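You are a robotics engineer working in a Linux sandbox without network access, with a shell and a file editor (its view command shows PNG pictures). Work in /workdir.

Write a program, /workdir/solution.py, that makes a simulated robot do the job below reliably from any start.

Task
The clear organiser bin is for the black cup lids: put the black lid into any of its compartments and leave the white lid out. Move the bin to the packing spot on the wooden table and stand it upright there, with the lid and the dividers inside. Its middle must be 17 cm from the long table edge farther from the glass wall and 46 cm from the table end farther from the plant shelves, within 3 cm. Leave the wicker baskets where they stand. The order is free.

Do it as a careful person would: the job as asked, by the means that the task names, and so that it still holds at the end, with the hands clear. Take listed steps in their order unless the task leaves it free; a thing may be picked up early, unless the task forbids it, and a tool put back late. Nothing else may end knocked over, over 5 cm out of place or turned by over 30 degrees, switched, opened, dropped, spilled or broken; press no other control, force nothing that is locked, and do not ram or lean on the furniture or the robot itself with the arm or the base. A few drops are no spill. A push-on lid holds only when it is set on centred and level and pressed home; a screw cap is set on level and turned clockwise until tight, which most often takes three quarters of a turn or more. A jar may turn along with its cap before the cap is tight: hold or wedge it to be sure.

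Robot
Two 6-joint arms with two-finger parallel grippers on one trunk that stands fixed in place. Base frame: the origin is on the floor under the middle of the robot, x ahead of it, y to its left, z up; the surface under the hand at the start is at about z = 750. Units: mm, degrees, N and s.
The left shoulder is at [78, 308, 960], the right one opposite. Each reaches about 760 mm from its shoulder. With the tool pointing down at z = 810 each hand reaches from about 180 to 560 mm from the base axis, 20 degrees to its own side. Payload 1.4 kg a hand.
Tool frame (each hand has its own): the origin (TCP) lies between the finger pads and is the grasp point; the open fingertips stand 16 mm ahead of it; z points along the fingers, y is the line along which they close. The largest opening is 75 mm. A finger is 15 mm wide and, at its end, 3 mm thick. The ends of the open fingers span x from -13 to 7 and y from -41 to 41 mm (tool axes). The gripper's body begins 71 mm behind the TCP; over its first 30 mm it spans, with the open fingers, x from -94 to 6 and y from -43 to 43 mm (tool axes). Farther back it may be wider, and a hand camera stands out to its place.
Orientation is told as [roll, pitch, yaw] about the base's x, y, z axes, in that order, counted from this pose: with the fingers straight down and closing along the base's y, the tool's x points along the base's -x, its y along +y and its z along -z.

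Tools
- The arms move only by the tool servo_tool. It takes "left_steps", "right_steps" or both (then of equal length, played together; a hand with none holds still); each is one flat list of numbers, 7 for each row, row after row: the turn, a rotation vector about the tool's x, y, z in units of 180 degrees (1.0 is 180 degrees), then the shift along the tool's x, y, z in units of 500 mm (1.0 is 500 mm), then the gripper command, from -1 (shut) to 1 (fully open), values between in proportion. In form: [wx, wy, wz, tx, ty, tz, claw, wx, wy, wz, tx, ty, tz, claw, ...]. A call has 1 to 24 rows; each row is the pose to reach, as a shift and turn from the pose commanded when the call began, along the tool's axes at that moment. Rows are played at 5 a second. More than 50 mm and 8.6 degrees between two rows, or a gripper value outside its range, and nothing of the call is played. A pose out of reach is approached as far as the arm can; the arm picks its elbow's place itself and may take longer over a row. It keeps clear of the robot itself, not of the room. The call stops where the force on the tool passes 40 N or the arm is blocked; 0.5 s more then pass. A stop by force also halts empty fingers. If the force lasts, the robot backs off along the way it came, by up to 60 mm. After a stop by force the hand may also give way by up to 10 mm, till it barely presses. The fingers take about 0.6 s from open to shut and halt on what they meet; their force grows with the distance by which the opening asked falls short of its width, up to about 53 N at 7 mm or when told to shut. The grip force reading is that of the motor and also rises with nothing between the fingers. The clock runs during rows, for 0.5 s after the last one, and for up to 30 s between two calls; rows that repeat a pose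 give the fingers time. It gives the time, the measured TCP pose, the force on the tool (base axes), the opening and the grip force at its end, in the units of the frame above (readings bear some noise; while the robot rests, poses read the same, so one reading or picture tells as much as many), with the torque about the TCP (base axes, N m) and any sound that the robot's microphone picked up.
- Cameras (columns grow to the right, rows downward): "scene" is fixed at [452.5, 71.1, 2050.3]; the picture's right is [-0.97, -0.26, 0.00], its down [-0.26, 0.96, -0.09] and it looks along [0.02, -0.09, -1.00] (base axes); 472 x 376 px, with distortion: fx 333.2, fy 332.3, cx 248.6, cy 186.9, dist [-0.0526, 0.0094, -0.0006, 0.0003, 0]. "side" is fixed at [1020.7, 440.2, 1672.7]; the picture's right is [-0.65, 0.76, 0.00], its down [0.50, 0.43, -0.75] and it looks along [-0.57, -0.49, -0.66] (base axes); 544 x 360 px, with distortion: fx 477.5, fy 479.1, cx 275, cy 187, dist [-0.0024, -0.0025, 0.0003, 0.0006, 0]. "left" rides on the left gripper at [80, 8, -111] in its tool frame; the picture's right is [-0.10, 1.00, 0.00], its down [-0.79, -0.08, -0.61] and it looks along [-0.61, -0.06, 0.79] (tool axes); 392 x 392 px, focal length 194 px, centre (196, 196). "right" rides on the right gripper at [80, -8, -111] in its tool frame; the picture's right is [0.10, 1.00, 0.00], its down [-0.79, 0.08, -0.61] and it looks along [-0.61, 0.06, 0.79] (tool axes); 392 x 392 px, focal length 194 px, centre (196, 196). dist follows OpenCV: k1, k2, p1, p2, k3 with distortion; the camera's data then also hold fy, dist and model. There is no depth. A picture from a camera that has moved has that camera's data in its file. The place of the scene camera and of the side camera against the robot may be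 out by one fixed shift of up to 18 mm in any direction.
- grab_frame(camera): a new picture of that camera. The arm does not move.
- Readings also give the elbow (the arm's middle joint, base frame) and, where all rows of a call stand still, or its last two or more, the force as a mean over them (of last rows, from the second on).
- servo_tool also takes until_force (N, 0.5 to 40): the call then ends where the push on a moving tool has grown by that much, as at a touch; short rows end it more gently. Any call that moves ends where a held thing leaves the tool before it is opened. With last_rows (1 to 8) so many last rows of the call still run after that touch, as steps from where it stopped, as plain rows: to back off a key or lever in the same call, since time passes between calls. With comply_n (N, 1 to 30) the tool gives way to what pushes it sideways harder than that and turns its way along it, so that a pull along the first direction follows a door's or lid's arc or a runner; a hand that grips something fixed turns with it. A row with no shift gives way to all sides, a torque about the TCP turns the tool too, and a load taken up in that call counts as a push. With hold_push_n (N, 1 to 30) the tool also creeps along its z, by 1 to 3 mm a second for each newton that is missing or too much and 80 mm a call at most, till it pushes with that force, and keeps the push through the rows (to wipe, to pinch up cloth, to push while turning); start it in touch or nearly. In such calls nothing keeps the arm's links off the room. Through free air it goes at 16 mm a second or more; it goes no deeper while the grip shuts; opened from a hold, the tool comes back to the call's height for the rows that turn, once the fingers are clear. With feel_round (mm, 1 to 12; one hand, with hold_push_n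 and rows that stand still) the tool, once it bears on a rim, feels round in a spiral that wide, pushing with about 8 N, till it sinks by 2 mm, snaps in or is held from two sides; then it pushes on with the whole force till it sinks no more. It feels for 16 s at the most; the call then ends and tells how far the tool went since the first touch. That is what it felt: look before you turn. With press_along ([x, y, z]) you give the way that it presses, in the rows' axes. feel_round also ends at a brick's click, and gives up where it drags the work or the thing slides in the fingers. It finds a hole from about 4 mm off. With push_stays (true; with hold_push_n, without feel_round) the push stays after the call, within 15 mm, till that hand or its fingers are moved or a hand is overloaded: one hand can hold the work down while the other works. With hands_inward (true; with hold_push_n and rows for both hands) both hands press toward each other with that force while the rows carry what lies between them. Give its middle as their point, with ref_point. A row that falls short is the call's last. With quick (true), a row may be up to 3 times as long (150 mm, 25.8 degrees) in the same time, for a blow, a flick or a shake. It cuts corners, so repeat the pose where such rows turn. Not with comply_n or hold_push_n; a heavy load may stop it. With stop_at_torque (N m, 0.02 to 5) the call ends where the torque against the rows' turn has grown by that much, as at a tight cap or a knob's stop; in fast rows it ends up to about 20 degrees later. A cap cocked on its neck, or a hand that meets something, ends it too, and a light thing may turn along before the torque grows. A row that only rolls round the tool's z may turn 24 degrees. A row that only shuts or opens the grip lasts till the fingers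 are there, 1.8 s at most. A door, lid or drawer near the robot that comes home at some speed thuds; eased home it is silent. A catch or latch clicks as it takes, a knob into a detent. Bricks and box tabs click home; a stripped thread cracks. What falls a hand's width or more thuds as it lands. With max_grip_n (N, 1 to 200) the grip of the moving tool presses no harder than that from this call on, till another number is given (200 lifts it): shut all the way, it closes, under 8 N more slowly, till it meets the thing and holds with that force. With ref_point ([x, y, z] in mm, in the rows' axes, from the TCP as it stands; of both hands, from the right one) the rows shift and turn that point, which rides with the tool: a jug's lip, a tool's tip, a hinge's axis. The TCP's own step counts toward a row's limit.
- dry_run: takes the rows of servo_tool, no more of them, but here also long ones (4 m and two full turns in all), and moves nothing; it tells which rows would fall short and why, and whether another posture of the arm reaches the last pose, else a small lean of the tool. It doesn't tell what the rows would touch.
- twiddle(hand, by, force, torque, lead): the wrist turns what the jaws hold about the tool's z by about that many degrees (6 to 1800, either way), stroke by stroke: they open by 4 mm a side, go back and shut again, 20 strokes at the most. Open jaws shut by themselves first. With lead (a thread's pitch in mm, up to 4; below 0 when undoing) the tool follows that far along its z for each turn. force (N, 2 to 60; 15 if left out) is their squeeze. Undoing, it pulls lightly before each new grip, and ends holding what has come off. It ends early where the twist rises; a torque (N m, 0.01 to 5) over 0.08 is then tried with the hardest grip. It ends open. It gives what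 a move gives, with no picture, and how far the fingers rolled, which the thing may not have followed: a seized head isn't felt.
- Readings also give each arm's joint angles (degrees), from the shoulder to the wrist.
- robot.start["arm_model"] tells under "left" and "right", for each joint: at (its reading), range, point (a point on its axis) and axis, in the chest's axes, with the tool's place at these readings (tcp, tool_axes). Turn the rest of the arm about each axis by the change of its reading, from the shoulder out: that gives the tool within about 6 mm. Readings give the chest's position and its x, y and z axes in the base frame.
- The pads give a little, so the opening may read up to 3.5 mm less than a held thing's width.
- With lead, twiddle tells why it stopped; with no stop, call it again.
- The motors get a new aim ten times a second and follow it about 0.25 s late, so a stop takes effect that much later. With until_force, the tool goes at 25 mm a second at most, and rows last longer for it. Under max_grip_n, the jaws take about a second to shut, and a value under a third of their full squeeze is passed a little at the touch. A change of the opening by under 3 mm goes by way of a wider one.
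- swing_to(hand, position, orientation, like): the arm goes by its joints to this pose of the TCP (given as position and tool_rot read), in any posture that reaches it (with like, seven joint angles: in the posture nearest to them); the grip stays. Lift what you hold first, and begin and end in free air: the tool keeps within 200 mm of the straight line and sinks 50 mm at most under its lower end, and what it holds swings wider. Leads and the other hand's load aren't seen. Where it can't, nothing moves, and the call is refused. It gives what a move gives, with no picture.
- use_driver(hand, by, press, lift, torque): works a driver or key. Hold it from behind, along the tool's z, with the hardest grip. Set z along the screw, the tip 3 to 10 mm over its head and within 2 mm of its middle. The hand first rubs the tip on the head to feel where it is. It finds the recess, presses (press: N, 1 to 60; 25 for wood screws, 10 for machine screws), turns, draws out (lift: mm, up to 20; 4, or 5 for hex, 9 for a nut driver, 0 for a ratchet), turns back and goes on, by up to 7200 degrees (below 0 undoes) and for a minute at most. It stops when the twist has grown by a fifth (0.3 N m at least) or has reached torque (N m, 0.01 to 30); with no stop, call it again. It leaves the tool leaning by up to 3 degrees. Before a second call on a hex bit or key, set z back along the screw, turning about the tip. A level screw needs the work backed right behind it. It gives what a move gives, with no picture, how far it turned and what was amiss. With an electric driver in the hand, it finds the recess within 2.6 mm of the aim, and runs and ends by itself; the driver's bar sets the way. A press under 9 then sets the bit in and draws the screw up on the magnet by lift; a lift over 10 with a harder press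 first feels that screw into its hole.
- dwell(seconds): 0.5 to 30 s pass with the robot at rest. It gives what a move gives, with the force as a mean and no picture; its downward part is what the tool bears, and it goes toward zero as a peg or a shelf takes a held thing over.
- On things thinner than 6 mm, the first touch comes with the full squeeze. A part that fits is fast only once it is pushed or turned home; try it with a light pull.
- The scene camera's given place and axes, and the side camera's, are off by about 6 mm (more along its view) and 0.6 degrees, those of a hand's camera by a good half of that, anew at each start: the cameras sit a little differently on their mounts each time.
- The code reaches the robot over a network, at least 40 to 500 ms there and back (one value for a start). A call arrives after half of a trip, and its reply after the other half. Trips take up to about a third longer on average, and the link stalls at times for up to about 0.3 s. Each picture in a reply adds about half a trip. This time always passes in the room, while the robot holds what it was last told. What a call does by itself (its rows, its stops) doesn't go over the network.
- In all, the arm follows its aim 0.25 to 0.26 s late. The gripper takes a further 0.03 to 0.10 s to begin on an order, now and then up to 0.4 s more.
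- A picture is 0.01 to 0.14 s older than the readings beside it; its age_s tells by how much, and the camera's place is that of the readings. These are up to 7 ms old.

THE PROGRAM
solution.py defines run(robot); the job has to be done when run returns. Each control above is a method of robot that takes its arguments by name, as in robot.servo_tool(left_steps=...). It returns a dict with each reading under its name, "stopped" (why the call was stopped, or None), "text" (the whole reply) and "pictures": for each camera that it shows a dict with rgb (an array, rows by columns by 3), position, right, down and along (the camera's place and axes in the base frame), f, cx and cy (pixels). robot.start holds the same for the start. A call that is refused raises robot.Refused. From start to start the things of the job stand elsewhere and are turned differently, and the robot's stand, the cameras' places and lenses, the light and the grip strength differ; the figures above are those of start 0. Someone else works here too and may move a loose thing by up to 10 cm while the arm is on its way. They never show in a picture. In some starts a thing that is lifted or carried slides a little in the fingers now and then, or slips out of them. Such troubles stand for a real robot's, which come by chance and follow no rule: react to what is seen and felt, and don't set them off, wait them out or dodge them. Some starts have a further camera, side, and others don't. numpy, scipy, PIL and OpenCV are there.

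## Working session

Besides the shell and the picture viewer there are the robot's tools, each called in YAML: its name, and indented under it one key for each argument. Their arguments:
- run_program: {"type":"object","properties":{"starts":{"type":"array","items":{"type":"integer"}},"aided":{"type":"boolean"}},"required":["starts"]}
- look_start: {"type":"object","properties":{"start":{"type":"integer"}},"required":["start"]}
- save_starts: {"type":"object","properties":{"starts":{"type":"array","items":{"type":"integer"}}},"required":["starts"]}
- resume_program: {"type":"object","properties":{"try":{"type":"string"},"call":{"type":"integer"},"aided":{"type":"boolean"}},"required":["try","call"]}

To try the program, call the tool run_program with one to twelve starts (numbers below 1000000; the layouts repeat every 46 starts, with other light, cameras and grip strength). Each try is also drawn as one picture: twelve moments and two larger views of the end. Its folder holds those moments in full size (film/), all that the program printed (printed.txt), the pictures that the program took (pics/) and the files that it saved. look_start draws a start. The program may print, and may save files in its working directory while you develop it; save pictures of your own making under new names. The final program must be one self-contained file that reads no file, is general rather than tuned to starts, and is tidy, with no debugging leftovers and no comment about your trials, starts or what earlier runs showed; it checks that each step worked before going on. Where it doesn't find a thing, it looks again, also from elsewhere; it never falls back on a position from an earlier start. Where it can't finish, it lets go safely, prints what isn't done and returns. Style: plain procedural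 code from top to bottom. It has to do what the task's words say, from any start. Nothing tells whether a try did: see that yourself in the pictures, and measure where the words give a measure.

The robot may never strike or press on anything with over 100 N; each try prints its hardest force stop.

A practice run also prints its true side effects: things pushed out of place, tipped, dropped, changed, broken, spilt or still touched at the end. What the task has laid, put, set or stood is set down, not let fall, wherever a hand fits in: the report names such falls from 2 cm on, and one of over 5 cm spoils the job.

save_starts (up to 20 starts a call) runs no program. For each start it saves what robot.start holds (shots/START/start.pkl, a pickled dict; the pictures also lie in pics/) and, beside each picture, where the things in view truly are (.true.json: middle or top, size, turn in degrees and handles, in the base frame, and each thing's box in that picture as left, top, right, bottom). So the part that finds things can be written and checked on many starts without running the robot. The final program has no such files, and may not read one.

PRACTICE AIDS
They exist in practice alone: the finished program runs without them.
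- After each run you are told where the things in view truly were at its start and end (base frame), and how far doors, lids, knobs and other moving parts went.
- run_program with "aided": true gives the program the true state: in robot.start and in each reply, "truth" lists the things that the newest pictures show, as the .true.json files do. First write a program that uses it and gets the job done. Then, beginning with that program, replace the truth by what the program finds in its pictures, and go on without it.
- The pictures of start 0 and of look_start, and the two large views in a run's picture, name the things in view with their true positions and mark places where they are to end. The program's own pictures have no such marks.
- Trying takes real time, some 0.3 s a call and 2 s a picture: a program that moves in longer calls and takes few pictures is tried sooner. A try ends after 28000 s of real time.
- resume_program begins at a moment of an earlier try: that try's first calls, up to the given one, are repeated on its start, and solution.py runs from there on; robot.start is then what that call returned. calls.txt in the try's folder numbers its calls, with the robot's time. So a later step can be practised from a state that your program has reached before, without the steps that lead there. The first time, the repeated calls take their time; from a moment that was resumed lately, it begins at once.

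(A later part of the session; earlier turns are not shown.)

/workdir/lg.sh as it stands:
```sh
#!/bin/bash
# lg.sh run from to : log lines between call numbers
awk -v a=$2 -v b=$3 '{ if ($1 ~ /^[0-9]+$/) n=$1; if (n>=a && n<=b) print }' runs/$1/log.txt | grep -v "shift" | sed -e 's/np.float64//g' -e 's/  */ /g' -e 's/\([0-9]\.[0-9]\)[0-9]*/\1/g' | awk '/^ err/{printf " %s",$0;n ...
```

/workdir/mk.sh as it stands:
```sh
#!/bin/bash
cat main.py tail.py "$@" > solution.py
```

```bash
cd /workdir && ls runs/031_start10 | head -30; for s in 14 5 1 6 10 15 29 32; do echo == $s; cat runs/031_start$s/printed.txt 2>/dev/null | head; grep -c pull_lid runs/031_start$s/log.txt; grep -E "TRUE black" runs/031_start$s/log.txt | head -4; grep -E "Setback|Done" runs/031_start$s/log.txt; tail -3 runs/031_start$s/log.txt | cut -c1-150; done
```

```text
calls.txt
film
film.png
g005_scene.pkl
g010_scene.pkl
g011_scene.pkl
g016_right.pkl
g018_right.pkl
g021_scene.pkl
g024_scene.pkl
g027_scene.pkl
g035_scene.pkl
g038_left.pkl
g041_left.pkl
g046_scene.pkl
g049_left.pkl
g054_left.pkl
g056_left.pkl
g058_left.pkl
g060_left.pkl
g062_left.pkl
g064_left.pkl
g066_left.pkl
g071_left.pkl
g074_left.pkl
g076_left.pkl
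g078_left.pkl
g082_left.pkl
g086_left.pkl
g089_left.pkl
== 14
Setback: the lid is not where it was
Done: the bin stands on its spot with the black lid in it.
0
      TRUE black [570.0, 170.0, 863.0] yaw -90.0 tilt 0 [853.0, 872.0]
      TRUE black [650.0, 206.0, 863.0] yaw -90.0 tilt 0 [853.0, 872.0]
      TRUE black [632.0, 211.0, 863.0] yaw -90.0 tilt 0 [853.0, 872.0]
      TRUE black [607.0, 211.0, 863.0] yaw -90.0 tilt 0 [853.0, 872.0]
Setback: the lid is not where it was
Done: the bin stands on its spot with the black lid in it.
    116 fit_bin [ 390.4 -261.2  750.9   -0.     0.     0.2]
    116 find_lid [ 321.5 -139.   750.     0.     0.    -0.8]
Done: the bin stands on its spot with the black lid in it.
== 5
Done: the bin stands on its spot with the black lid in it.
0
      TRUE black [620.0, 170.0, 863.0] yaw -90.0 tilt 0 [853.0, 872.0]
      TRUE black [614.0, 169.0, 863.0] yaw -90.0 tilt 0 [853.0, 872.0]
      TRUE black [610.0, 169.0, 863.0] yaw -91.0 tilt 0 [853.0, 872.0]
      TRUE black [622.0, 168.0, 878.0] yaw -89.0 tilt 19 [853.0, 903.0]
Done: the bin stands on its spot with the black lid in it.
    98 fit_bin [ 447.5 -246.3  749.9   -0.1    0.     1.4]
    98 find_lid [ 378.1 -119.1  750.     0.     0.    -0.1]
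Done: the bin stands on its spot with the black lid in it.
== 1
Done: the bin stands on its spot with the black lid in it.
0
      TRUE black [283.0, 523.0, 863.0] yaw -45.0 tilt 0 [853.0, 872.0]
      TRUE black [278.0, 518.0, 863.0] yaw -45.0 tilt 0 [853.0, 872.0]
      TRUE black [276.0, 515.0, 863.0] yaw -45.0 tilt 0 [853.0, 872.0]
      TRUE black [283.0, 529.0, 882.0] yaw -41.0 tilt 25 [846.0, 918.0]
Done: the bin stands on its spot with the black lid in it.
    96 fit_bin [462.4  86.8 750.7  -0.    0.   43.1]
    96 find_lid [327.4 131.5 750.    0.    0.   45.2]
Done: the bin stands on its spot with the black lid in it.
== 6
Setback: the lid is not where it was
Done: the bin stands on its spot with the black lid in it.
0
      TRUE black [248.0, 558.0, 863.0] yaw -45.0 tilt 0 [853.0, 872.0]
      TRUE black [288.0, 609.0, 863.0] yaw -47.0 tilt 0 [853.0, 872.0]
      TRUE black [275.0, 595.0, 863.0] yaw -47.0 tilt 0 [853.0, 872.0]
      TRUE black [259.0, 579.0, 863.0] yaw -47.0 tilt 0 [853.0, 872.0]
Setback: the lid is not where it was
Done: the bin stands on its spot with the black lid in it.
    111 fit_bin [419.2 129.5 750.4  -0.    0.   42.5]
    111 find_lid [292.1 167.8 750.    0.    0.   45.1]
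Done: the bin stands on its spot with the black lid in it.
== 10
Setback: the lid is not where it was
Done: the bin stands on its spot with the black lid in it.
0
      TRUE black [620.0, 220.0, 863.0] yaw -90.0 tilt 0 [853.0, 872.0]
      TRUE black [675.0, 228.0, 863.0] yaw -90.0 tilt 0 [853.0, 872.0]
      TRUE black [656.0, 231.0, 863.0] yaw -90.0 tilt 0 [853.0, 873.0]
      TRUE black [632.0, 231.0, 863.0] yaw -90.0 tilt 0 [853.0, 872.0]
Setback: the lid is not where it was
Done: the bin stands on its spot with the black lid in it.
    115 fit_bin [ 421.9 -185.   751.3   -0.     0.     1.5]
    115 find_lid [348.  -59.2 750.    0.    0.   -0.5]
Done: the bin stands on its spot with the black lid in it.
== 15
Done: the bin stands on its spot with the black lid in it.
0
      TRUE black [620.0, 220.0, 863.0] yaw -90.0 tilt 0 [853.0, 872.0]
      TRUE black [611.0, 219.0, 863.0] yaw -90.0 tilt 0 [853.0, 872.0]
      TRUE black [606.0, 219.0, 863.0] yaw -90.0 tilt 0 [853.0, 872.0]
      TRUE black [604.0, 218.0, 863.0] yaw -90.0 tilt 0 [853.0, 872.0]
Done: the bin stands on its spot with the black lid in it.
    96 fit_bin [ 461.5 -184.2  748.7   -0.    -0.    -3.7]
    96 find_lid [401.2 -50.6 750.    0.    0.   -0.5]
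Done: the bin stands on its spot with the black lid in it.
== 29
Setback: the lid is not where it was
Done: the bin stands on its spot with the black lid in it.
0
      TRUE black [177.0, 559.0, 863.0] yaw -45.0 tilt 0 [853.0, 872.0]
      TRUE black [199.0, 626.0, 863.0] yaw -45.0 tilt 0 [853.0, 873.0]
      TRUE black [207.0, 649.0, 863.0] yaw -47.0 tilt 0 [853.0, 872.0]
      TRUE black [195.0, 637.0, 863.0] yaw -46.0 tilt 0 [853.0, 872.0]
Setback: the lid is not where it was
Done: the bin stands on its spot with the black lid in it.
    118 fit_bin [373.2 153.5 750.8  -0.    0.   16.2]
    118 find_lid [312.2 120.1 750.    0.    0.   45. ]
Done: the bin stands on its spot with the black lid in it.
== 32
Done: the bin stands on its spot with the black lid in it.
0
      TRUE black [247.0, 488.0, 863.0] yaw -45.0 tilt 0 [853.0, 872.0]
      TRUE black [244.0, 484.0, 863.0] yaw -45.0 tilt 0 [853.0, 872.0]
      TRUE black [241.0, 481.0, 863.0] yaw -45.0 tilt 0 [853.0, 872.0]
      TRUE black [247.0, 504.0, 887.0] yaw -39.0 tilt 34 [844.0, 931.0]
Done: the bin stands on its spot with the black lid in it.
    97 fit_bin [432.1  61.1 750.9  -0.    0.1  44.4]
    97 find_lid [297.7 105.  750.    0.    0.   45.3]
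Done: the bin stands on its spot with the black lid in it.
```

```bash
cd /workdir && ./lg.sh 031_start10 36 120
```

```text
 37 62s swing left 24 p [513.9, 225.8, 992.5] F [-7.9, 3.1, -3.3] open 75.1 0.0 q [ 17 18 88 46 98 -75]   err [-0.4 -1.7 0.9] [-0.5 0.5 0.1]
 38 find_lid [618.2 222.7 840. 0. 0. -0.5]
 38 fit_lid [619.2 222. 837.9 -1.4 2. -0.5]
 38 find_cover_edge ((29.0), (3.5))
 40 66s swing left 6 p [642.8, 225.2, 907.7] F [2.7, -1.2, 1.1] open 0.0 40.9 q [ 14 45 70 28 99 -75]   err [-0.5 -1.8 4.5] [-0.3 -0. -0.2]
 TRUE black [675.0, 228.0, 863.0] yaw -90.0 tilt 0 [853.0, 872.0]
 41 fit_lid None
Setback: the lid is not where it was
 43 69s move left 5 p [643.0, 225.3, 996.8] F [3.4, -0.4, -0.6] open 0.0 41.3 q [ 14 45 50 49 99 -75]   err [ 0.2 0.1 -3.2] [-0. 0.3 -0.1]
 44 75s swing left 23 p [139.5, 590.9, 1021.2] F [1.9, 4.8, 3.9] open 74.6 0.1 q [-74 3 92 70 90 0]   err [0.2 1.6 1.2] [ 0.1 0.3 -0.3]
 45 swing_to left [-0.6 0.8 -0.6]
 46 fit_bin [ 421.7 -184.9 751.5 0. 0. 1.6]
 46 find_lid [650.3 234.4 853. 0. 0. -0.5]
 48 85s swing left 24 p [567.6, 236.9, 994.4] F [2.7, -2.1, 1.4] open 74.6 0.0 q [ 14 29 71 50 96 -78]   err [-2.7 1.8 2.8] [-0.4 0.2 0.1]
 49 find_lid [674.3 234.3 840. 0. 0. -0.5]
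 49 fit_lid [674.5 231.4 838.4 -1.4 1.5 -0.5]
 49 find_cover_edge ((87.0), (2.5))
 51 89s swing left 6 p [703.3, 232.0, 907.8] F [-0.9, 0.7, 2.3] open 0.0 42.2 q [ 13 50 71 6 101 -80]   err [-0.5 -4.2 7. ] [-0.5 -0.2 -0.5]
 53 dwell [703.8, 233.5, 908.4] [135.0, -588.8, 1020.7]
 54 fit_lid [678.8 234.1 844.4 -2.3 1.5 2.5]
 55 94s move left 7 p [732.7, 239.8, 880.4] F [-6.6, 0.7, -0.2] open 0.0 42.3 q [ 11 60 59 8 100 -80]   err [-0.5 -0. 3.4] [ 0.2 -0.5 0.2]
 56 fit_lid [679.3 235.8 845.5 -2.2 1.7 2.5]
 57 96s move left 3 p [734.8, 240.2, 868.4] F [4.9, -1.6, 1.0] open 0.0 41.6 q [ 11 62 59 6 100 -80]   err [ 1.4 -0.6 6.5] [ 0.1 -0.9 0.3]
 58 fit_lid [679.2 236.8 845.5 -2.2 1.9 2.5]
 59 99s move left 9 p [712.4, 240.1, 865.2] F [7.8, -0.6, -0.5] open 0.0 42.5 q [ 12 56 71 0 100 -80]   err [ 4.1 -0.7 2.6] [-0.1 -1. -0.2]
 TRUE black [656.0, 231.0, 863.0] yaw -90.0 tilt 0 [853.0, 873.0]
 60 fit_lid [660.3 236.4 845.6 -2.2 2.1 2.5]
 61 102s move left 7 p [686.3, 239.0, 865.3] F [6.3, -1.1, -1.3] open 0.0 42.1 q [ 12 50 82 -5 101 -80]   err [ 2.9 -1.1 2.5] [ 0.2 -1.2 -0.1]
 TRUE black [632.0, 231.0, 863.0] yaw -90.0 tilt 0 [853.0, 872.0]
 62 fit_lid [636.2 235.5 845.4 -2.2 2.2 2.5]
 63 105s move left 6 p [661.2, 238.8, 865.8] F [6.7, -0.5, -1.1] open 0.0 42.1 q [ 13 46 91 -9 101 -79]   err [ 2.8 -0.4 3.2] [ 0.2 -1.3 -0.1]
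 TRUE black [610.0, 231.0, 863.0] yaw -90.0 tilt 0 [853.0, 872.0]
 64 fit_lid [613.7 235.4 845.5 -2.3 2.2 2.5]
 65 107s move left 2 p [658.3, 239.4, 865.7] F [6.7, -1.0, -0.1] open 0.0 42.1 q [ 13 45 92 -10 101 -79]   err [ 4.5 -0.4 3.8] [ 0.1 -1. -0.1]
 TRUE black [607.0, 231.0, 863.0] yaw -90.0 tilt 0 [853.0, 872.0]
 66 fit_lid [611.1 236.3 845.3 -2.3 2.5 2.5]
 67 109s move left 3 p [662.6, 241.7, 864.3] F [-4.8, -0.4, -1.6] open 0.0 42.4 q [ 12 46 89 -8 100 -79]   err [0.3 0.5 3.2] [ 0. -0.5 -0.1]
 68 110s move left 5 p [659.7, 243.5, 900.3] F [2.6, -1.2, -2.5] open 0.0 42.0 q [ 12 42 87 0 100 -79]   err [-1.6 0.6 -5.9] [ 0.2 0.6 -0.1]
 70 113s swing left 6 p [537.4, 241.1, 981.1] F [-0.6, 1.1, -2.8] open 75.3 0.1 q [ 14 25 79 50 96 -74]   err [ 0.2 2.7 -6.2] [0.7 0.6 0.1]
 71 find_lid [606.3 234.8 840. 0. 0. -0.5]
 71 fit_lid [604.5 232.5 841.8 -0.7 1.6 -0.5]
 71 find_cover_edge ((16.0), (3.5))
 72 choose_grip namespace(azimuth=0, pitch=20, inset=(23.0))
 73 117s swing left 10 p [536.2, 227.6, 935.3] F [5.9, -1.8, -2.4] open 75.3 0.1 q [ 21 19 131 -35 112 -80]   err [ 0.7 -0.1 -3.9] [-0.1 0.7 -0.3]
 74 fit_lid [613.6 231.3 840.5 -1.5 2. 3.5]
 75 120s move left 3 p [543.9, 226.6, 884.0] F [-1.8, 0.1, 2.8] open 75.3 0.0 q [ 21 30 131 -47 112 -79]   err [-1.1 -0.5 0.5] [ 0.1 0.1 -0.1]
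 76 fit_lid [613.8 235.9 841.2 -2.6 1.6 3.5]
 77 122s move left 5 p [574.8, 234.4, 874.2] F [-4.3, -0.1, 1.6] open 75.3 0.0 q [ 18 35 125 -47 109 -80]   err [-0.7 0.4 0.6] [ 0. -0.1 -0.1]
 78 fit_lid [613.9 236.8 842.3 -2.8 1.4 3.5]
 79 124s move left 4 p [588.7, 234.9, 871.7] F [-3.8, -0.1, 0.9] open 75.3 0.0 q [ 17 38 121 -46 108 -80]   err [-0.8 -0.7 1.6] [ 0. -0.1 0.1]
 80 127s pinch_lid left 10 p [588.5, 237.0, 875.5] F [-1.9, -0.2, 0.2] open 28.2 0.0 q [ 17 36 121 -44 108 -80] 
 81 129s set_fingers left 4 p [592.8, 236.4, 882.9] F [0.1, -0.3, -1.6] open 17.8 26.3 q [ 17 36 120 -45 108 -80] 
 TRUE black [619.0, 233.0, 878.0] yaw -90.0 tilt 20 [852.0, 905.0]
 84 133s deepen_grip left 10 p [637.2, 239.3, 921.2] F [-14.4, 2.8, -2.3] open 17.3 26.8 q [ 12 48 58 44 95 -76] 
 85 135s set_fingers left 4 p [635.2, 239.7, 916.7] F [-5.9, 0.7, -0.2] open 24.4 0.0 q [ 12 49 57 46 95 -75] 
 TRUE black [650.0, 230.0, 897.0] yaw -89.0 tilt 54 [853.0, 940.0]
 87 137s move left 3 p [641.1, 240.3, 908.0] F [-0.2, 0.1, 0.8] open 24.4 0.0 q [ 11 50 56 44 95 -76]   err [ 1.3 -0.5 4.1] [ 0.1 -0.5 -0.2]
 88 138s set_fingers left 4 p [644.3, 239.6, 910.1] F [0.7, -0.1, 1.6] open 15.4 26.5 q [ 11 50 56 44 95 -76] 
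 TRUE black [650.0, 229.0, 899.0] yaw -87.0 tilt 62 [853.0, 944.0]
 90 142s deepen_grip left 10 p [608.1, 236.7, 889.8] F [1.4, 0.3, 1.9] open 15.3 25.9 q [ 16 38 117 -44 107 -80] 
 91 143s move left 4 p [607.7, 237.3, 914.3] F [-1.3, 1.8, -1.9] open 14.4 18.9 q [ 16 33 116 -39 107 -80]   err [-0.4 0.6 -5.5] [0.2 0.6 0.1]
 93 145s move left 5 p [608.6, 237.0, 1016.1] F [3.7, -0.5, -3.2] open 13.9 30.9 q [ 16 20 108 -17 107 -80]   err [ 0.9 -0.3 -3.9] [ 0.3 0.4 -0.1]
 94 choose_compartment (128, -20)
 95 149s swing left 12 p [346.0, -53.3, 1008.3] F [0.7, 2.1, -3.0] open 13.9 31.2 q [ 68 14 101 23 127 -56]   err [ -0.2 1.3 -10.7] [ 0.6 0.6 -0.3]
 TRUE black [346.0, -67.0, 991.0] yaw -107.0 tilt 52 [948.0, 1033.0]
 96 fit_bin [ 445.6 -196.9 742.8 -2.5 2.5 3. ]
 97 choose_compartment (128, -20)
 98 152s move left 4 p [375.1, -57.8, 959.5] F [-0.5, -2.0, 1.4] open 13.9 30.8 q [ 64 20 104 12 124 -55]   err [-1.2 1.5 1.7] [-0.3 -0.2 0.2]
 TRUE black [376.0, -72.0, 942.0] yaw -105.0 tilt 53 [897.0, 988.0]
 99 fit_bin [ 445.7 -193. 746. -2.3 3.3 3.2]
100 154s move left 5 p [373.1, -60.5, 869.0] F [0.9, -4.4, 0.8] open 13.9 30.3 q [ 64 31 112 -5 124 -54]   err [-0.2 -0.4 1.4] [-0.2 -0.2 0.1]
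 TRUE black [375.0, -73.0, 851.0] yaw -105.0 tilt 54 [805.0, 897.0]
102 156s move left 3 p [381.9, -64.0, 844.2] F [-3.7, 8.1, 1.8] open 13.9 31.2 q [ 61 35 105 4 117 -53]   err [-0.6 0.2 1.1] [-0.2 -0.3 0. ]
103 158s move left 5 p [380.4, -65.5, 825.4] F [-0.1, -0.7, 1.1] open 13.9 30.9 q [ 61 38 106 1 117 -53]   err [-0.9 -0.5 2.2] [-0.2 -0.2 0. ]
104 160s set_fingers left 4 p [380.1, -65.8, 824.6] F [0.3, 0.6, 1.8] open 30.1 0.0 q [ 62 38 106 1 117 -53] 
 TRUE black [379.0, -78.0, 799.0] yaw -105.0 tilt 61 [754.0, 844.0]
106 164s lay_lid_down left 14 p [351.4, -53.6, 824.9] F [-0.6, 3.5, -0.4] open 29.9 0.0 q [ 61 36 99 22 107 -48] 
107 166s move left 5 p [337.2, -49.6, 838.9] F [0.1, -0.4, -1.3] open 29.8 0.2 q [ 62 33 100 25 107 -47]   err [-1.4 1.5 -4. ] [0.6 0.2 0.1]
108 167s move left 4 p [330.9, -47.1, 901.8] F [2.7, -2.7, -2.5] open 29.8 0.1 q [ 62 27 94 37 107 -47]   err [-1.3 1.3 -4.4] [ 0.4 0.2 -0.1]
 TRUE black [374.0, -72.0, 763.0] yaw -97.0 tilt 0 [754.0, 773.0]
111 170s move left 4 p [331.0, -45.5, 996.7] F [-1.8, 6.5, -2.9] open 29.8 0.1 q [ 62 24 76 59 107 -47]   err [ 0.1 1.6 -3.3] [ 0.5 0.3 -0.1]
112 176s swing left 24 p [192.6, 582.4, 1016.1] F [1.1, 3.4, 2.3] open 71.8 0.2 q [-63 4 91 69 92 -4] 
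113 177s swing left 2 p [139.9, 592.7, 1019.1] F [2.0, 3.4, 1.8] open 74.7 0.1 q [-74 3 92 70 90 0]   err [ 0.6 3.4 -0.9] [ 0.3 0.3 -0.2]
114 swing_to left [ 0.3 3.1 -0.7]
 115 fit_bin [ 421.9 -185. 751.3 -0. 0. 1.5]
 115 find_lid [348. -59.2 750. 0. 0. -0.5]
Done: the bin stands on its spot with the black lid in it.
```

View /workdir/runs/031_start10/film.png

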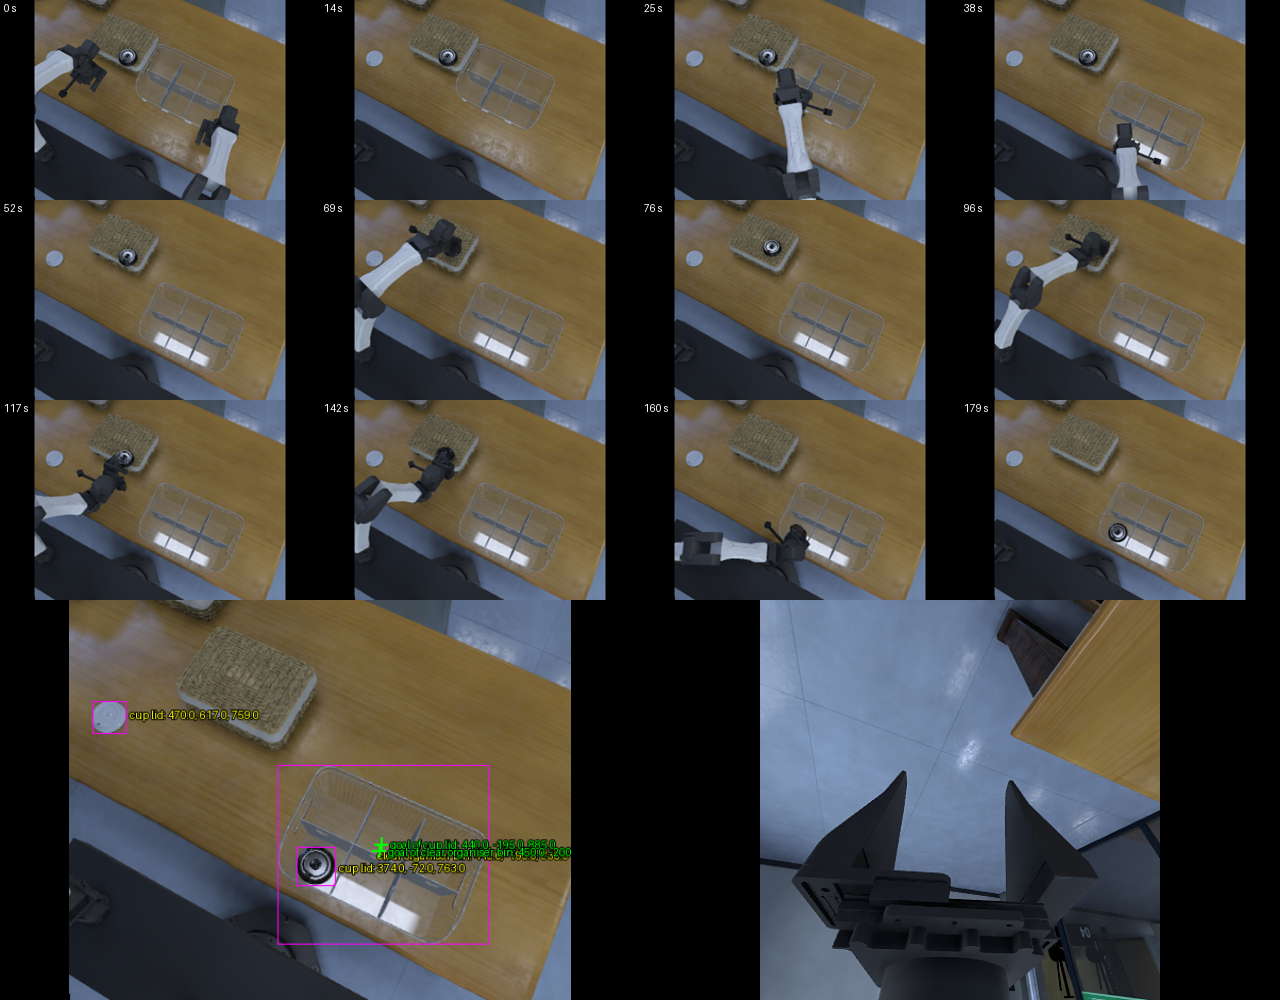

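```bash
cd /workdir && ./mk.sh
```

```text
(no output)
```

run_program:
  starts: [49,51,59,47,55,48,53,57,62,63,64,65]
  aided: true

```text
start 49: the program ran to its end; ended at 181 s after 95 calls; force stops 0; side effects: none; picture: runs/032_start49/film.png
truly, at the start (base frame, mm): cup lid middle [620.0, 170.0, 863.0], turned -90.0 degrees; clear organiser bin middle [524.0, -177.0, 838.0], turned -90.0 degrees; wooden table top [720.0, 0.0, 750.0], turned -90.0 degrees; short divider middle [522.0, -237.0, 818.0], turned 0.0 degrees; long divider middle [519.0, -177.0, 818.0], turned -90.0 degrees; short divider middle [522.0, -117.0, 818.0], turned 0.0 degrees; cup lid middle [470.0, 557.0, 759.0], turned -90.0 degrees; large basket lid middle [700.0, 250.0, 849.0], turned -90.0 degrees; large lidded basket middle [700.0, 250.0, 797.0], turned -90.0 degrees
truly, at the end (base frame, mm): cup lid middle [374.0, -116.0, 763.0], turned -102.0 degrees; clear organiser bin middle [444.0, -241.0, 838.0], turned -89.0 degrees; wooden table top [720.0, 0.0, 750.0], turned -90.0 degrees; cup lid middle [470.0, 557.0, 759.0], turned -90.0 degrees
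Done: the bin stands on its spot with the black lid in it.

start 51: the program ran to its end; ended at 141 s after 95 calls; force stops 0; side effects: none; picture: runs/032_start51/film.png
truly, at the start (base frame, mm): cup lid middle [620.0, 170.0, 863.0], turned -90.0 degrees; clear organiser bin middle [492.0, -169.0, 838.0], turned -90.0 degrees; wooden table top [720.0, 0.0, 750.0], turned -90.0 degrees; short divider middle [490.0, -229.0, 818.0], turned 0.0 degrees; cup lid middle [470.0, 383.0, 759.0], turned -90.0 degrees; long divider middle [487.0, -169.0, 818.0], turned -90.0 degrees; short divider middle [490.0, -109.0, 818.0], turned 0.0 degrees; large basket lid middle [700.0, 250.0, 849.0], turned -90.0 degrees; large lidded basket middle [700.0, 250.0, 797.0], turned -90.0 degrees
truly, at the end (base frame, mm): cup lid middle [382.0, -114.0, 763.0], turned -109.0 degrees; clear organiser bin middle [452.0, -245.0, 838.0], turned -89.0 degrees; wooden table top [720.0, 0.0, 750.0], turned -90.0 degrees
Done: the bin stands on its spot with the black lid in it.

start 59: the program ran to its end; ended at 248 s after 165 calls; force stops 0; side effects: none; picture: runs/032_start59/film.png
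truly, at the start (base frame, mm): cup lid middle [620.0, 270.0, 863.0], turned -90.0 degrees; clear organiser bin middle [538.0, -100.0, 838.0], turned -90.0 degrees; wooden table top [720.0, 100.0, 750.0], turned -90.0 degrees; short divider middle [536.0, -160.0, 818.0], turned 0.0 degrees; long divider middle [533.0, -100.0, 818.0], turned -90.0 degrees; cup lid middle [434.0, 520.0, 759.0], turned -90.0 degrees; short divider middle [536.0, -40.0, 818.0], turned 0.0 degrees; large basket lid middle [700.0, 350.0, 849.0], turned -90.0 degrees; large lidded basket middle [700.0, 350.0, 797.0], turned -90.0 degrees
truly, at the end (base frame, mm): cup lid middle [376.0, -12.0, 763.0], turned -105.0 degrees; clear organiser bin middle [446.0, -142.0, 838.0], turned -89.0 degrees; wooden table top [720.0, 100.0, 750.0], turned -90.0 degrees; cup lid middle [434.0, 520.0, 759.0], turned -90.0 degrees
Setback: the bin is not where it was
Setback: the bin is not where it was
Setback: the bin is not where it was
Setback: the bin is not where it was
Setback: the bin is not where it was
Done: the bin stands on its spot with the black lid in it.

start 47: the simulator could not run this start; take another

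start 55: the program ran to its end; ended at 146 s after 95 calls; force stops 0; side effects: none; picture: runs/032_start55/film.png
truly, at the start (base frame, mm): cup lid middle [212.0, 594.0, 863.0], turned -45.0 degrees; clear organiser bin middle [587.0, 8.0, 838.0], turned -45.0 degrees; wooden table top [403.0, 544.0, 750.0], turned -45.0 degrees; short divider middle [544.0, 49.0, 818.0], turned 45.0 degrees; long divider middle [584.0, 4.0, 818.0], turned -45.0 degrees; short divider middle [629.0, -36.0, 818.0], turned 45.0 degrees; large basket lid middle [212.0, 707.0, 849.0], turned -45.0 degrees
truly, at the end (base frame, mm): cup lid middle [258.0, 217.0, 763.0], turned -96.0 degrees; clear organiser bin middle [382.0, 152.0, 838.0], turned -56.0 degrees; wooden table top [403.0, 544.0, 750.0], turned -45.0 degrees; cup lid middle [28.0, 566.0, 759.0], turned -45.0 degrees; large basket lid middle [212.0, 707.0, 849.0], turned -45.0 degrees; large lidded basket middle [212.0, 707.0, 797.0], turned -45.0 degrees
Done: the bin stands on its spot with the black lid in it.

start 48: the program ran to its end; ended at 233 s after 152 calls; force stops 0; side effects: none; picture: runs/032_start48/film.png
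truly, at the start (base frame, mm): cup lid middle [570.0, 220.0, 863.0], turned -90.0 degrees; clear organiser bin middle [620.0, -140.0, 838.0], turned -90.0 degrees; cup lid middle [469.0, 470.0, 759.0], turned -90.0 degrees; large basket lid middle [650.0, 300.0, 849.0], turned -90.0 degrees; short divider middle [618.0, -200.0, 818.0], turned 0.0 degrees; large lidded basket middle [650.0, 300.0, 797.0], turned -90.0 degrees; long divider middle [615.0, -140.0, 818.0], turned -90.0 degrees; short divider middle [618.0, -80.0, 818.0], turned 0.0 degrees
truly, at the end (base frame, mm): cup lid middle [338.0, -85.0, 763.0], turned -109.0 degrees; clear organiser bin middle [403.0, -194.0, 838.0], turned -90.0 degrees; wooden table top [670.0, 50.0, 750.0], turned -90.0 degrees; cup lid middle [469.0, 470.0, 759.0], turned -90.0 degrees
Setback: the bin is not where it was
Setback: the bin is not where it was
Setback: the bin is not where it was
Setback: the bin is not where it was
Setback: the bin is not where it was
Setback: the bin is not where it was
Done: the bin stands on its spot with the black lid in it.

start 53: the program ran to its end; ended at 168 s after 99 calls; force stops 0; side effects: none; picture: runs/032_start53/film.png
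truly, at the start (base frame, mm): cup lid middle [520.0, 220.0, 863.0], turned -90.0 degrees; clear organiser bin middle [550.0, -150.0, 838.0], turned -90.0 degrees; short divider middle [548.0, -210.0, 818.0], turned 0.0 degrees; large basket lid middle [600.0, 300.0, 849.0], turned -90.0 degrees; cup lid middle [330.0, 470.0, 759.0], turned -90.0 degrees; long divider middle [545.0, -150.0, 818.0], turned -90.0 degrees; large lidded basket middle [600.0, 300.0, 797.0], turned -90.0 degrees; short divider middle [548.0, -90.0, 818.0], turned 0.0 degrees
truly, at the end (base frame, mm): cup lid middle [285.0, -74.0, 763.0], turned -100.0 degrees; clear organiser bin middle [352.0, -192.0, 838.0], turned -89.0 degrees; wooden table top [620.0, 50.0, 750.0], turned -90.0 degrees; cup lid middle [330.0, 470.0, 759.0], turned -90.0 degrees; paper cup middle [300.0, 880.0, 805.0], turned -80.0 degrees
Done: the bin stands on its spot with the black lid in it.

start 57: the program ran to its end; ended at 146 s after 87 calls; force stops 0; side effects: none; picture: runs/032_start57/film.png
truly, at the start (base frame, mm): cup lid middle [570.0, 170.0, 863.0], turned -90.0 degrees; clear organiser bin middle [648.0, -368.0, 838.0], turned -90.0 degrees; wooden table top [670.0, 0.0, 750.0], turned -90.0 degrees; cup lid middle [420.0, 270.0, 759.0], turned -90.0 degrees; large basket lid middle [650.0, 250.0, 849.0], turned -90.0 degrees; short divider middle [646.0, -308.0, 818.0], turned 0.0 degrees; long divider middle [643.0, -368.0, 818.0], turned -90.0 degrees; large lidded basket middle [650.0, 250.0, 797.0], turned -90.0 degrees; short divider middle [646.0, -428.0, 818.0], turned 0.0 degrees
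truly, at the end (base frame, mm): cup lid middle [347.0, -117.0, 763.0], turned -97.0 degrees; clear organiser bin middle [413.0, -246.0, 838.0], turned -90.0 degrees; wooden table top [670.0, 0.0, 750.0], turned -90.0 degrees
Done: the bin stands on its spot with the black lid in it.

start 62: the program ran to its end; ended at 138 s after 90 calls; force stops 0; side effects: none; picture: runs/032_start62/film.png
truly, at the start (base frame, mm): cup lid middle [570.0, 170.0, 863.0], turned -90.0 degrees; clear organiser bin middle [603.0, -402.0, 838.0], turned -90.0 degrees; wooden table top [670.0, 0.0, 750.0], turned -90.0 degrees; cup lid middle [420.0, 381.0, 759.0], turned -90.0 degrees; short divider middle [601.0, -342.0, 818.0], turned 0.0 degrees; long divider middle [598.0, -402.0, 818.0], turned -90.0 degrees; large basket lid middle [650.0, 250.0, 849.0], turned -90.0 degrees; short divider middle [601.0, -462.0, 818.0], turned 0.0 degrees; large lidded basket middle [650.0, 250.0, 797.0], turned -90.0 degrees
truly, at the end (base frame, mm): cup lid middle [337.0, -117.0, 763.0], turned -109.0 degrees; clear organiser bin middle [400.0, -245.0, 838.0], turned -92.0 degrees; wooden table top [670.0, 0.0, 750.0], turned -90.0 degrees; cup lid middle [420.0, 381.0, 759.0], turned -90.0 degrees; short divider middle [398.0, -305.0, 818.0], turned -1.0 degrees
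Done: the bin stands on its spot with the black lid in it.

start 63: the program ran to its end; ended at 134 s after 90 calls; force stops 0; side effects: none; picture: runs/032_start63/film.png
truly, at the start (base frame, mm): cup lid middle [620.0, 220.0, 863.0], turned -90.0 degrees; clear organiser bin middle [453.0, -277.0, 838.0], turned -90.0 degrees; wooden table top [720.0, 50.0, 750.0], turned -90.0 degrees; cup lid middle [470.0, 334.0, 759.0], turned -90.0 degrees; long divider middle [448.0, -277.0, 818.0], turned -90.0 degrees; short divider middle [451.0, -337.0, 818.0], turned 0.0 degrees; short divider middle [451.0, -217.0, 818.0], turned 0.0 degrees; large basket lid middle [700.0, 300.0, 849.0], turned -90.0 degrees; large lidded basket middle [700.0, 300.0, 797.0], turned -90.0 degrees
truly, at the end (base frame, mm): cup lid middle [394.0, -68.0, 763.0], turned -110.0 degrees; clear organiser bin middle [454.0, -193.0, 838.0], turned -93.0 degrees; wooden table top [720.0, 50.0, 750.0], turned -90.0 degrees
Done: the bin stands on its spot with the black lid in it.

start 64: the program ran to its end; ended at 183 s after 116 calls; force stops 0; side effects: none; picture: runs/032_start64/film.png
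truly, at the start (base frame, mm): cup lid middle [620.0, 170.0, 863.0], turned -90.0 degrees; clear organiser bin middle [575.0, -369.0, 838.0], turned -90.0 degrees; wooden table top [720.0, 0.0, 750.0], turned -90.0 degrees; cup lid middle [470.0, 265.0, 759.0], turned -90.0 degrees; short divider middle [573.0, -309.0, 818.0], turned 0.0 degrees; long divider middle [570.0, -369.0, 818.0], turned -90.0 degrees; short divider middle [573.0, -429.0, 818.0], turned 0.0 degrees; large basket lid middle [700.0, 250.0, 849.0], turned -90.0 degrees; large lidded basket middle [700.0, 250.0, 797.0], turned -90.0 degrees
truly, at the end (base frame, mm): cup lid middle [391.0, -119.0, 763.0], turned -105.0 degrees; clear organiser bin middle [454.0, -243.0, 838.0], turned -92.0 degrees; wooden table top [720.0, 0.0, 750.0], turned -90.0 degrees
Setback: the lid is not where it was
Done: the bin stands on its spot with the black lid in it.

start 65: the program ran to its end; ended at 161 s after 92 calls; force stops 0; side effects: none; picture: runs/032_start65/film.png
truly, at the start (base frame, mm): cup lid middle [570.0, 220.0, 863.0], turned -90.0 degrees; clear organiser bin middle [555.0, -341.0, 838.0], turned -90.0 degrees; wooden table top [670.0, 50.0, 750.0], turned -90.0 degrees; long divider middle [550.0, -341.0, 818.0], turned -90.0 degrees; short divider middle [553.0, -281.0, 818.0], turned 0.0 degrees; short divider middle [553.0, -401.0, 818.0], turned 0.0 degrees; cup lid middle [452.0, 470.0, 759.0], turned -90.0 degrees; large basket lid middle [650.0, 300.0, 849.0], turned -90.0 degrees; large lidded basket middle [650.0, 300.0, 797.0], turned -90.0 degrees
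truly, at the end (base frame, mm): cup lid middle [350.0, -65.0, 763.0], turned -111.0 degrees; clear organiser bin middle [407.0, -199.0, 838.0], turned -92.0 degrees; wooden table top [670.0, 50.0, 750.0], turned -90.0 degrees; paper cup middle [350.0, 880.0, 805.0], turned -80.0 degrees; cup lid middle [452.0, 470.0, 759.0], turned -90.0 degrees
Done: the bin stands on its spot with the black lid in it.
```

```bash
cd /workdir && ./lg.sh 032_start59 0 100
```

```text
 TRUE black [620.0, 270.0, 863.0] yaw -90.0 tilt 0 [853.0, 872.0]
 TRUE clear organiser bin [538.0, -100.0, 838.0] yaw -90.0 tilt 0 [750.0, 926.0]
 TRUE large basket lid [700.0, 350.0, 849.0] yaw -90.0 tilt 0 [845.0, 853.0]
 TRUE large lidded basket [700.0, 350.0, 797.0] yaw -90.0 tilt 0 [750.0, 845.0]
 2 2s move left 5 p [393.7, 298.8, 1001.1] F [-3.5, -0.4, -4.2] open 75.2 0.1 q [ 0 26 69 87 90 0]   err [ 0.2 -0.1 1.1] [0. 0.3 0. ]
 4 4s move right 5 p [395.6, -300.8, 999.4] F [-4.2, 0.6, -3.6] open 75.0 0.0 q [ 0 25 70 85 90 0]   err [-1.6 -1.3 -0.6] [-0. 0.1 -0.1]
 5 find_near_edge ((-0.0), (289.4))
 6 8s swing left 14 p [138.8, 588.9, 1019.3] F [1.9, 5.8, 4.1] open 75.2 0.1 q [-75 3 92 71 90 0]   err [ 0.9 -0.7 -0.7] [-0.5 0.3 0.1]
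 7 swing_to left [-0.2 -0.5 -1.2]
 8 13s swing right 14 p [136.1, -591.0, 1018.9] F [1.7, -3.1, 2.1] open 75.0 0.1 q [-75 3 92 71 90 0]   err [-1.1 -1. -1.1] [0.5 0.3 0. ]
 9 swing_to right [-1. -0.7 -1.5]
 10 fit_bin [550.2 -91.2 757.1 0. 0. 0. ]
 10 find_near_edge ((-0.1), (289.0))
 10 find_right_end None
 12 21s swing right 14 p [311.8, -294.7, 1096.5] F [0.9, -1.4, -2.7] open 0.0 40.9 q [ 1 -8 85 82 90 0]   err [ 1.9 0.9 -3.5] [0.1 0.6 0. ]
 13 fit_bin [ 536.1 -109.8 744. -1.9 0.1 0.5]
 13 find_right_end -594.4
 13 survey [ 287.7 -595.1 750. 0. 0. -0.1]
 14 27s swing right 14 p [136.4, -589.3, 1025.5] F [-0.3, 3.2, -0.5] open 75.0 0.0 q [-75 2 92 71 90 0]   err [-0.8 0.7 5.5] [-0.6 -0.2 0.2]
 15 swing_to right [-1. 0.4 3.3]
 16 fit_bin [550.1 -91.2 750.2 0. 0. 0. ]
 16 clear_of_robot [ 458.7 -135.5 750. 0. 0. -0.1]
 16 clear_of_robot [ 458.7 -135.5 750. 0. 0. -0.1]
 18 37s swing right 23 p [428.0, -90.8, 981.8] F [-3.5, -3.0, -2.4] open 60.1 0.0 q [ 38 28 70 69 98 -53]   err [-0.3 0.6 1.6] [ 0.6 0.3 -0.3]
 19 fit_bin [ 543.2 -100.4 756.7 -1.1 -1. 0.8]
 20 40s move right 3 p [420.5, -101.8, 888.0] F [-1.1, -1.3, 2.4] open 60.1 0.1 q [ 36 34 82 60 94 -55]   err [ 1.6 -2.2 3.5] [ 0.1 -0.3 -0.2]
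 21 fit_bin [540.6 -98.4 755.7 -1.1 -1.1 0.8]
 21 clear_of_robot [ 458.7 -135.5 750. 0. 0. -0.1]
 22 42s move right 5 p [423.1, -96.1, 826.4] F [-0.1, 0.3, 8.0] open 60.0 0.1 q [ 36 38 89 47 95 -55]   err [ 5.7 2.9 13.1] [ 0.5 -1.3 0.1]
 23 44s set_fingers right 4 p [417.8, -98.6, 819.7] F [-1.9, -2.7, 4.9] open 2.8 53.4 q [ 36 38 91 46 94 -55] 
 24 fit_bin [552.1 -91.2 749.6 0. 0. 0. ]
 26 47s slide_bin right 7 p [328.6, -139.3, 819.9] F [5.9, 2.6, 0.2] open 2.8 53.0 q [ 40 20 120 35 95 -52] 
 TRUE clear organiser bin [450.0, -139.0, 838.0] yaw -89.0 tilt 0 [750.0, 926.0]
 27 fit_bin [ 462.9 -130. 750.5 0. 0.1 0.9]
 29 49s slide_bin right 1 p [324.6, -143.9, 819.9] F [4.8, 3.4, 0.4] open 2.8 52.9 q [ 40 19 121 34 95 -52] 
 TRUE clear organiser bin [446.0, -142.0, 838.0] yaw -89.0 tilt 0 [750.0, 926.0]
 30 fit_bin [ 458.3 -133.1 750.6 0. 0.1 1. ]
 31 51s let_go_of_bin right 1 p [324.5, -143.4, 819.8] F [-1.7, -2.8, 0.3] open 2.8 52.6 q [ 40 19 121 34 95 -53] 
 32 53s set_fingers right 4 p [324.6, -143.6, 819.8] F [0.1, 0.2, -0.4] open 39.7 0.1 q [ 40 19 121 34 95 -53] 
 33 54s move right 4 p [315.3, -144.6, 877.1] F [-0.9, -0.4, -3.3] open 39.7 0.1 q [ 41 12 116 47 95 -52]   err [-2. -1.4 -2.2] [-0.2 0.4 0.1]
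 35 56s move right 5 p [312.7, -145.7, 1000.4] F [-3.7, -2.5, -3.6] open 39.7 0.0 q [ 41 6 94 75 95 -52]   err [-2.6 -1.1 0.4] [-0. 0.1 -0. ]
 36 62s swing right 24 p [137.8, -588.6, 1016.5] F [1.9, -3.1, 1.1] open 73.6 0.0 q [-75 3 92 70 90 0]   err [ 0.6 1.4 -3.5] [0.7 0.7 0.4]
 37 swing_to right [ 0. 1.4 -3.1]
 38 fit_bin [ 458.3 -133. 750.5 0. 0.1 1. ]
 38 find_lid [629.6 280.1 853. 0. 0. -0.1]
 40 72s swing left 23 p [547.5, 279.5, 993.0] F [-2.0, 0.6, -1.1] open 75.2 0.0 q [ 9 23 81 47 94 -82]   err [-2.1 -0.8 1.4] [-0.4 0.4 0.1]
 41 find_lid [617.6 272.1 825. 0. 0. -0.1]
 41 fit_lid [618. 273.5 829.8 1.1 2.7 -0.1]
 41 find_cover_edge ((30.0), (-2.1))
 43 76s swing left 5 p [636.2, 275.8, 896.5] F [-9.6, 1.5, -0.4] open 0.0 40.9 q [ 8 45 70 34 94 -86]   err [-6.3 2.3 0.7] [-0.1 0.6 0.2]
 44 fit_lid [624.6 276.2 839. 2.1 3.3 -2.1]
 45 80s move left 8 p [673.9, 276.2, 876.0] F [-10.9, 0.3, -1.6] open 0.0 41.2 q [ 8 56 54 38 94 -86]   err [-0.2 1.1 1.7] [-0.1 -0.3 0.1]
 46 fit_lid [625.7 277.2 842. 2.2 3.5 -2.1]
 47 82s move left 3 p [674.9, 276.0, 864.1] F [2.1, -1.0, 2.5] open 0.0 40.4 q [ 8 57 55 36 94 -86]   err [ 0.6 -0.7 2.9] [-0.1 -0.3 -0. ]
 48 fit_lid [626.4 276.7 843. 2.4 3.5 -2.1]
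 49 84s move left 5 p [664.8, 275.1, 860.9] F [6.3, -0.2, 0.3] open 0.0 40.4 q [ 8 54 62 33 95 -87]   err [ 2.8 -1.4 -2. ] [-0.1 -0.5 -0.2]
 TRUE black [613.0, 272.0, 863.0] yaw -90.0 tilt 0 [853.0, 872.0]
 50 fit_lid [619.6 276.1 843.4 2.5 3.6 -2.1]
 51 86s move left 2 p [657.0, 275.8, 861.7] F [0.7, 0.4, 0.2] open 0.0 40.9 q [ 8 52 65 31 95 -86]   err [ 1.2 -0.1 -1.6] [-0.2 -0.6 0.1]
 TRUE black [607.0, 272.0, 863.0] yaw -90.0 tilt 0 [853.0, 872.0]
 52 fit_lid [613.1 276.6 842.7 2.6 3.7 -2.1]
 53 88s move left 2 p [659.9, 276.1, 866.0] F [-8.8, 1.3, 0.0] open 0.0 40.9 q [ 8 53 63 33 95 -86]   err [1.2 0.1 4.1] [-0.2 -0.5 -0. ]
 54 90s move left 5 p [658.4, 273.1, 898.7] F [-7.8, 2.1, -4.1] open 0.0 41.1 q [ 8 52 55 43 95 -86]   err [-0.3 -0.9 -8.3] [ 0. 1. -0.2]
 56 92s swing left 6 p [547.2, 275.2, 985.5] F [8.3, -0.5, 1.0] open 74.8 0.0 q [ 10 25 79 50 96 -84]   err [ 5. 2.2 -0.7] [-0.1 -0.6 -0.4]
 57 find_lid [605.6 276.2 825. 0. 0. -0.1]
 57 fit_lid [604.2 276.3 830.8 0.7 2.1 -0.1]
 57 find_cover_edge ((15.0), (-1.1))
 58 choose_grip namespace(azimuth=0, pitch=20, inset=(22.0))
 59 97s swing left 11 p [538.3, 277.1, 922.8] F [3.7, -0.3, 0.9] open 74.8 0.0 q [ 11 18 136 -41 99 -87]   err [ 1.9 1. -5.6] [-0.2 0.7 -0.2]
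 60 fit_lid [617.2 276.1 828.7 1.9 4.8 -1.1]
 61 100s move left 3 p [551.2, 273.4, 874.2] F [-2.9, 1.1, 2.7] open 74.8 0.0 q [ 12 29 133 -47 100 -87]   err [-0.3 -1.7 -0.4] [ 0.1 0.3 -0.1]
 63 dwell [551.3, 273.3, 874.3] [136.5, -589.3, 1017.8]
 65 dwell [551.3, 273.3, 874.3] [136.4, -589.3, 1017.9]
 67 dwell [551.4, 273.2, 874.4] [136.4, -589.3, 1017.9]
 68 fit_lid [621. 273.5 828.7 2.5 4.3 -1.1]
 69 107s move left 5 p [584.5, 271.5, 862.0] F [-4.4, 0.8, 3.3] open 74.8 0.0 q [ 11 36 125 -46 100 -88]   err [-0.6 -0.4 -0.3] [-0.1 0.1 0.1]
 70 fit_lid [621.8 276.3 831.4 2.8 4.1 -1.1]
 71 109s move left 4 p [600.7, 274.2, 861.6] F [-5.4, 1.6, 2.8] open 74.8 0.0 q [ 10 39 121 -45 99 -89]   err [ 1.2 -0.2 1.9] [-0.3 -0.2 0. ]
 72 113s pinch_lid left 10 p [599.7, 274.1, 866.7] F [-2.4, 0.3, -2.3] open 27.5 0.0 q [ 10 37 121 -43 100 -89] 
 73 115s set_fingers left 4 p [602.5, 274.1, 872.2] F [1.9, -0.3, -2.3] open 17.6 31.2 q [ 10 37 121 -44 100 -89] 
 75 118s deepen_grip left 10 p [652.1, 270.6, 916.3] F [-12.3, 2.3, 0.6] open 16.7 30.8 q [ 9 53 50 49 97 -84] 
 76 120s set_fingers left 4 p [649.2, 271.6, 906.7] F [-1.1, 0.2, 0.6] open 23.7 0.1 q [ 9 54 50 49 96 -84] 
 77 121s move left 3 p [653.2, 270.6, 898.5] F [-6.5, 0.6, -1.0] open 23.8 0.1 q [ 9 55 49 49 96 -85]   err [ 2.2 -1.1 7.6] [-0.1 -0.9 -0.1]
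 78 123s set_fingers left 4 p [659.1, 269.7, 902.1] F [2.1, 0.2, 2.9] open 15.4 31.2 q [ 9 55 50 47 96 -85] 
 79 126s deepen_grip left 10 p [621.4, 271.6, 883.9] F [0.4, -0.5, 1.8] open 13.9 29.9 q [ 10 39 117 -45 100 -89] 
 80 128s move left 4 p [620.2, 271.9, 910.3] F [1.9, 0.2, -3.2] open 13.9 30.1 q [ 10 34 116 -39 100 -89]   err [-1.2 0.3 -3.6] [0. 0.6 0. ]
 82 130s move left 5 p [619.6, 272.5, 1016.1] F [-0.6, 0.3, -1.9] open 13.9 27.5 q [ 10 20 108 -17 100 -89]   err [-0.6 0.6 -3.9] [0.1 0.2 0. ]
 83 choose_compartment (128, -20)
 84 134s swing left 11 p [383.9, -2.8, 1010.4] F [2.6, -3.0, -1.1] open 13.9 27.2 q [ 59 8 110 17 120 -64]   err [-0.4 -0.9 -7.7] [ 0.9 0.7 -0.5]
 TRUE black [376.0, -15.0, 1003.0] yaw -106.0 tilt 49 [955.0, 1051.0]
 86 dwell [383.9, -3.0, 1010.4] [136.7, -589.1, 1018.4]
 88 dwell [384.0, -3.1, 1010.6] [136.7, -589.1, 1018.4]
 90 dwell [384.0, -3.1, 1010.8] [136.7, -589.1, 1018.4]
 92 dwell [384.2, -3.1, 1011.0] [136.7, -589.1, 1018.5]
 94 dwell [384.2, -3.1, 1011.2] [136.7, -589.1, 1018.5]
 94 fit_bin [ 452.4 -115.2 737.2 0.4 0.5 -0.5]
 95 choose_compartment (128, -20)
 96 145s move left 4 p [384.3, 17.2, 955.7] F [0.0, -1.0, 3.1] open 13.9 27.2 q [ 56 8 124 2 118 -67]   err [ 0.7 1. -0.6] [ 0.2 0. -0. ]
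 TRUE black [376.0, 4.0, 950.0] yaw -107.0 tilt 49 [902.0, 998.0]
 97 fit_bin None
Setback: the bin is not where it was
 99 147s move left 3 p [383.0, 20.0, 1017.1] F [-1.1, 0.7, -3.0] open 13.9 27.4 q [ 56 2 114 16 118 -67]   err [-1.3 2.8 -2.9] [ 0.3 0.2 -0.1]
100 150s swing left 12 p [632.2, 273.0, 992.3] F [-8.1, 1.1, -1.0] open 13.9 28.0 q [ 9 28 88 14 97 -86]   err [-6.1 -0.7 -0.7] [0.3 0.6 0.2]
 TRUE black [628.0, 271.0, 989.0] yaw -87.0 tilt 50 [942.0, 1036.0]
```

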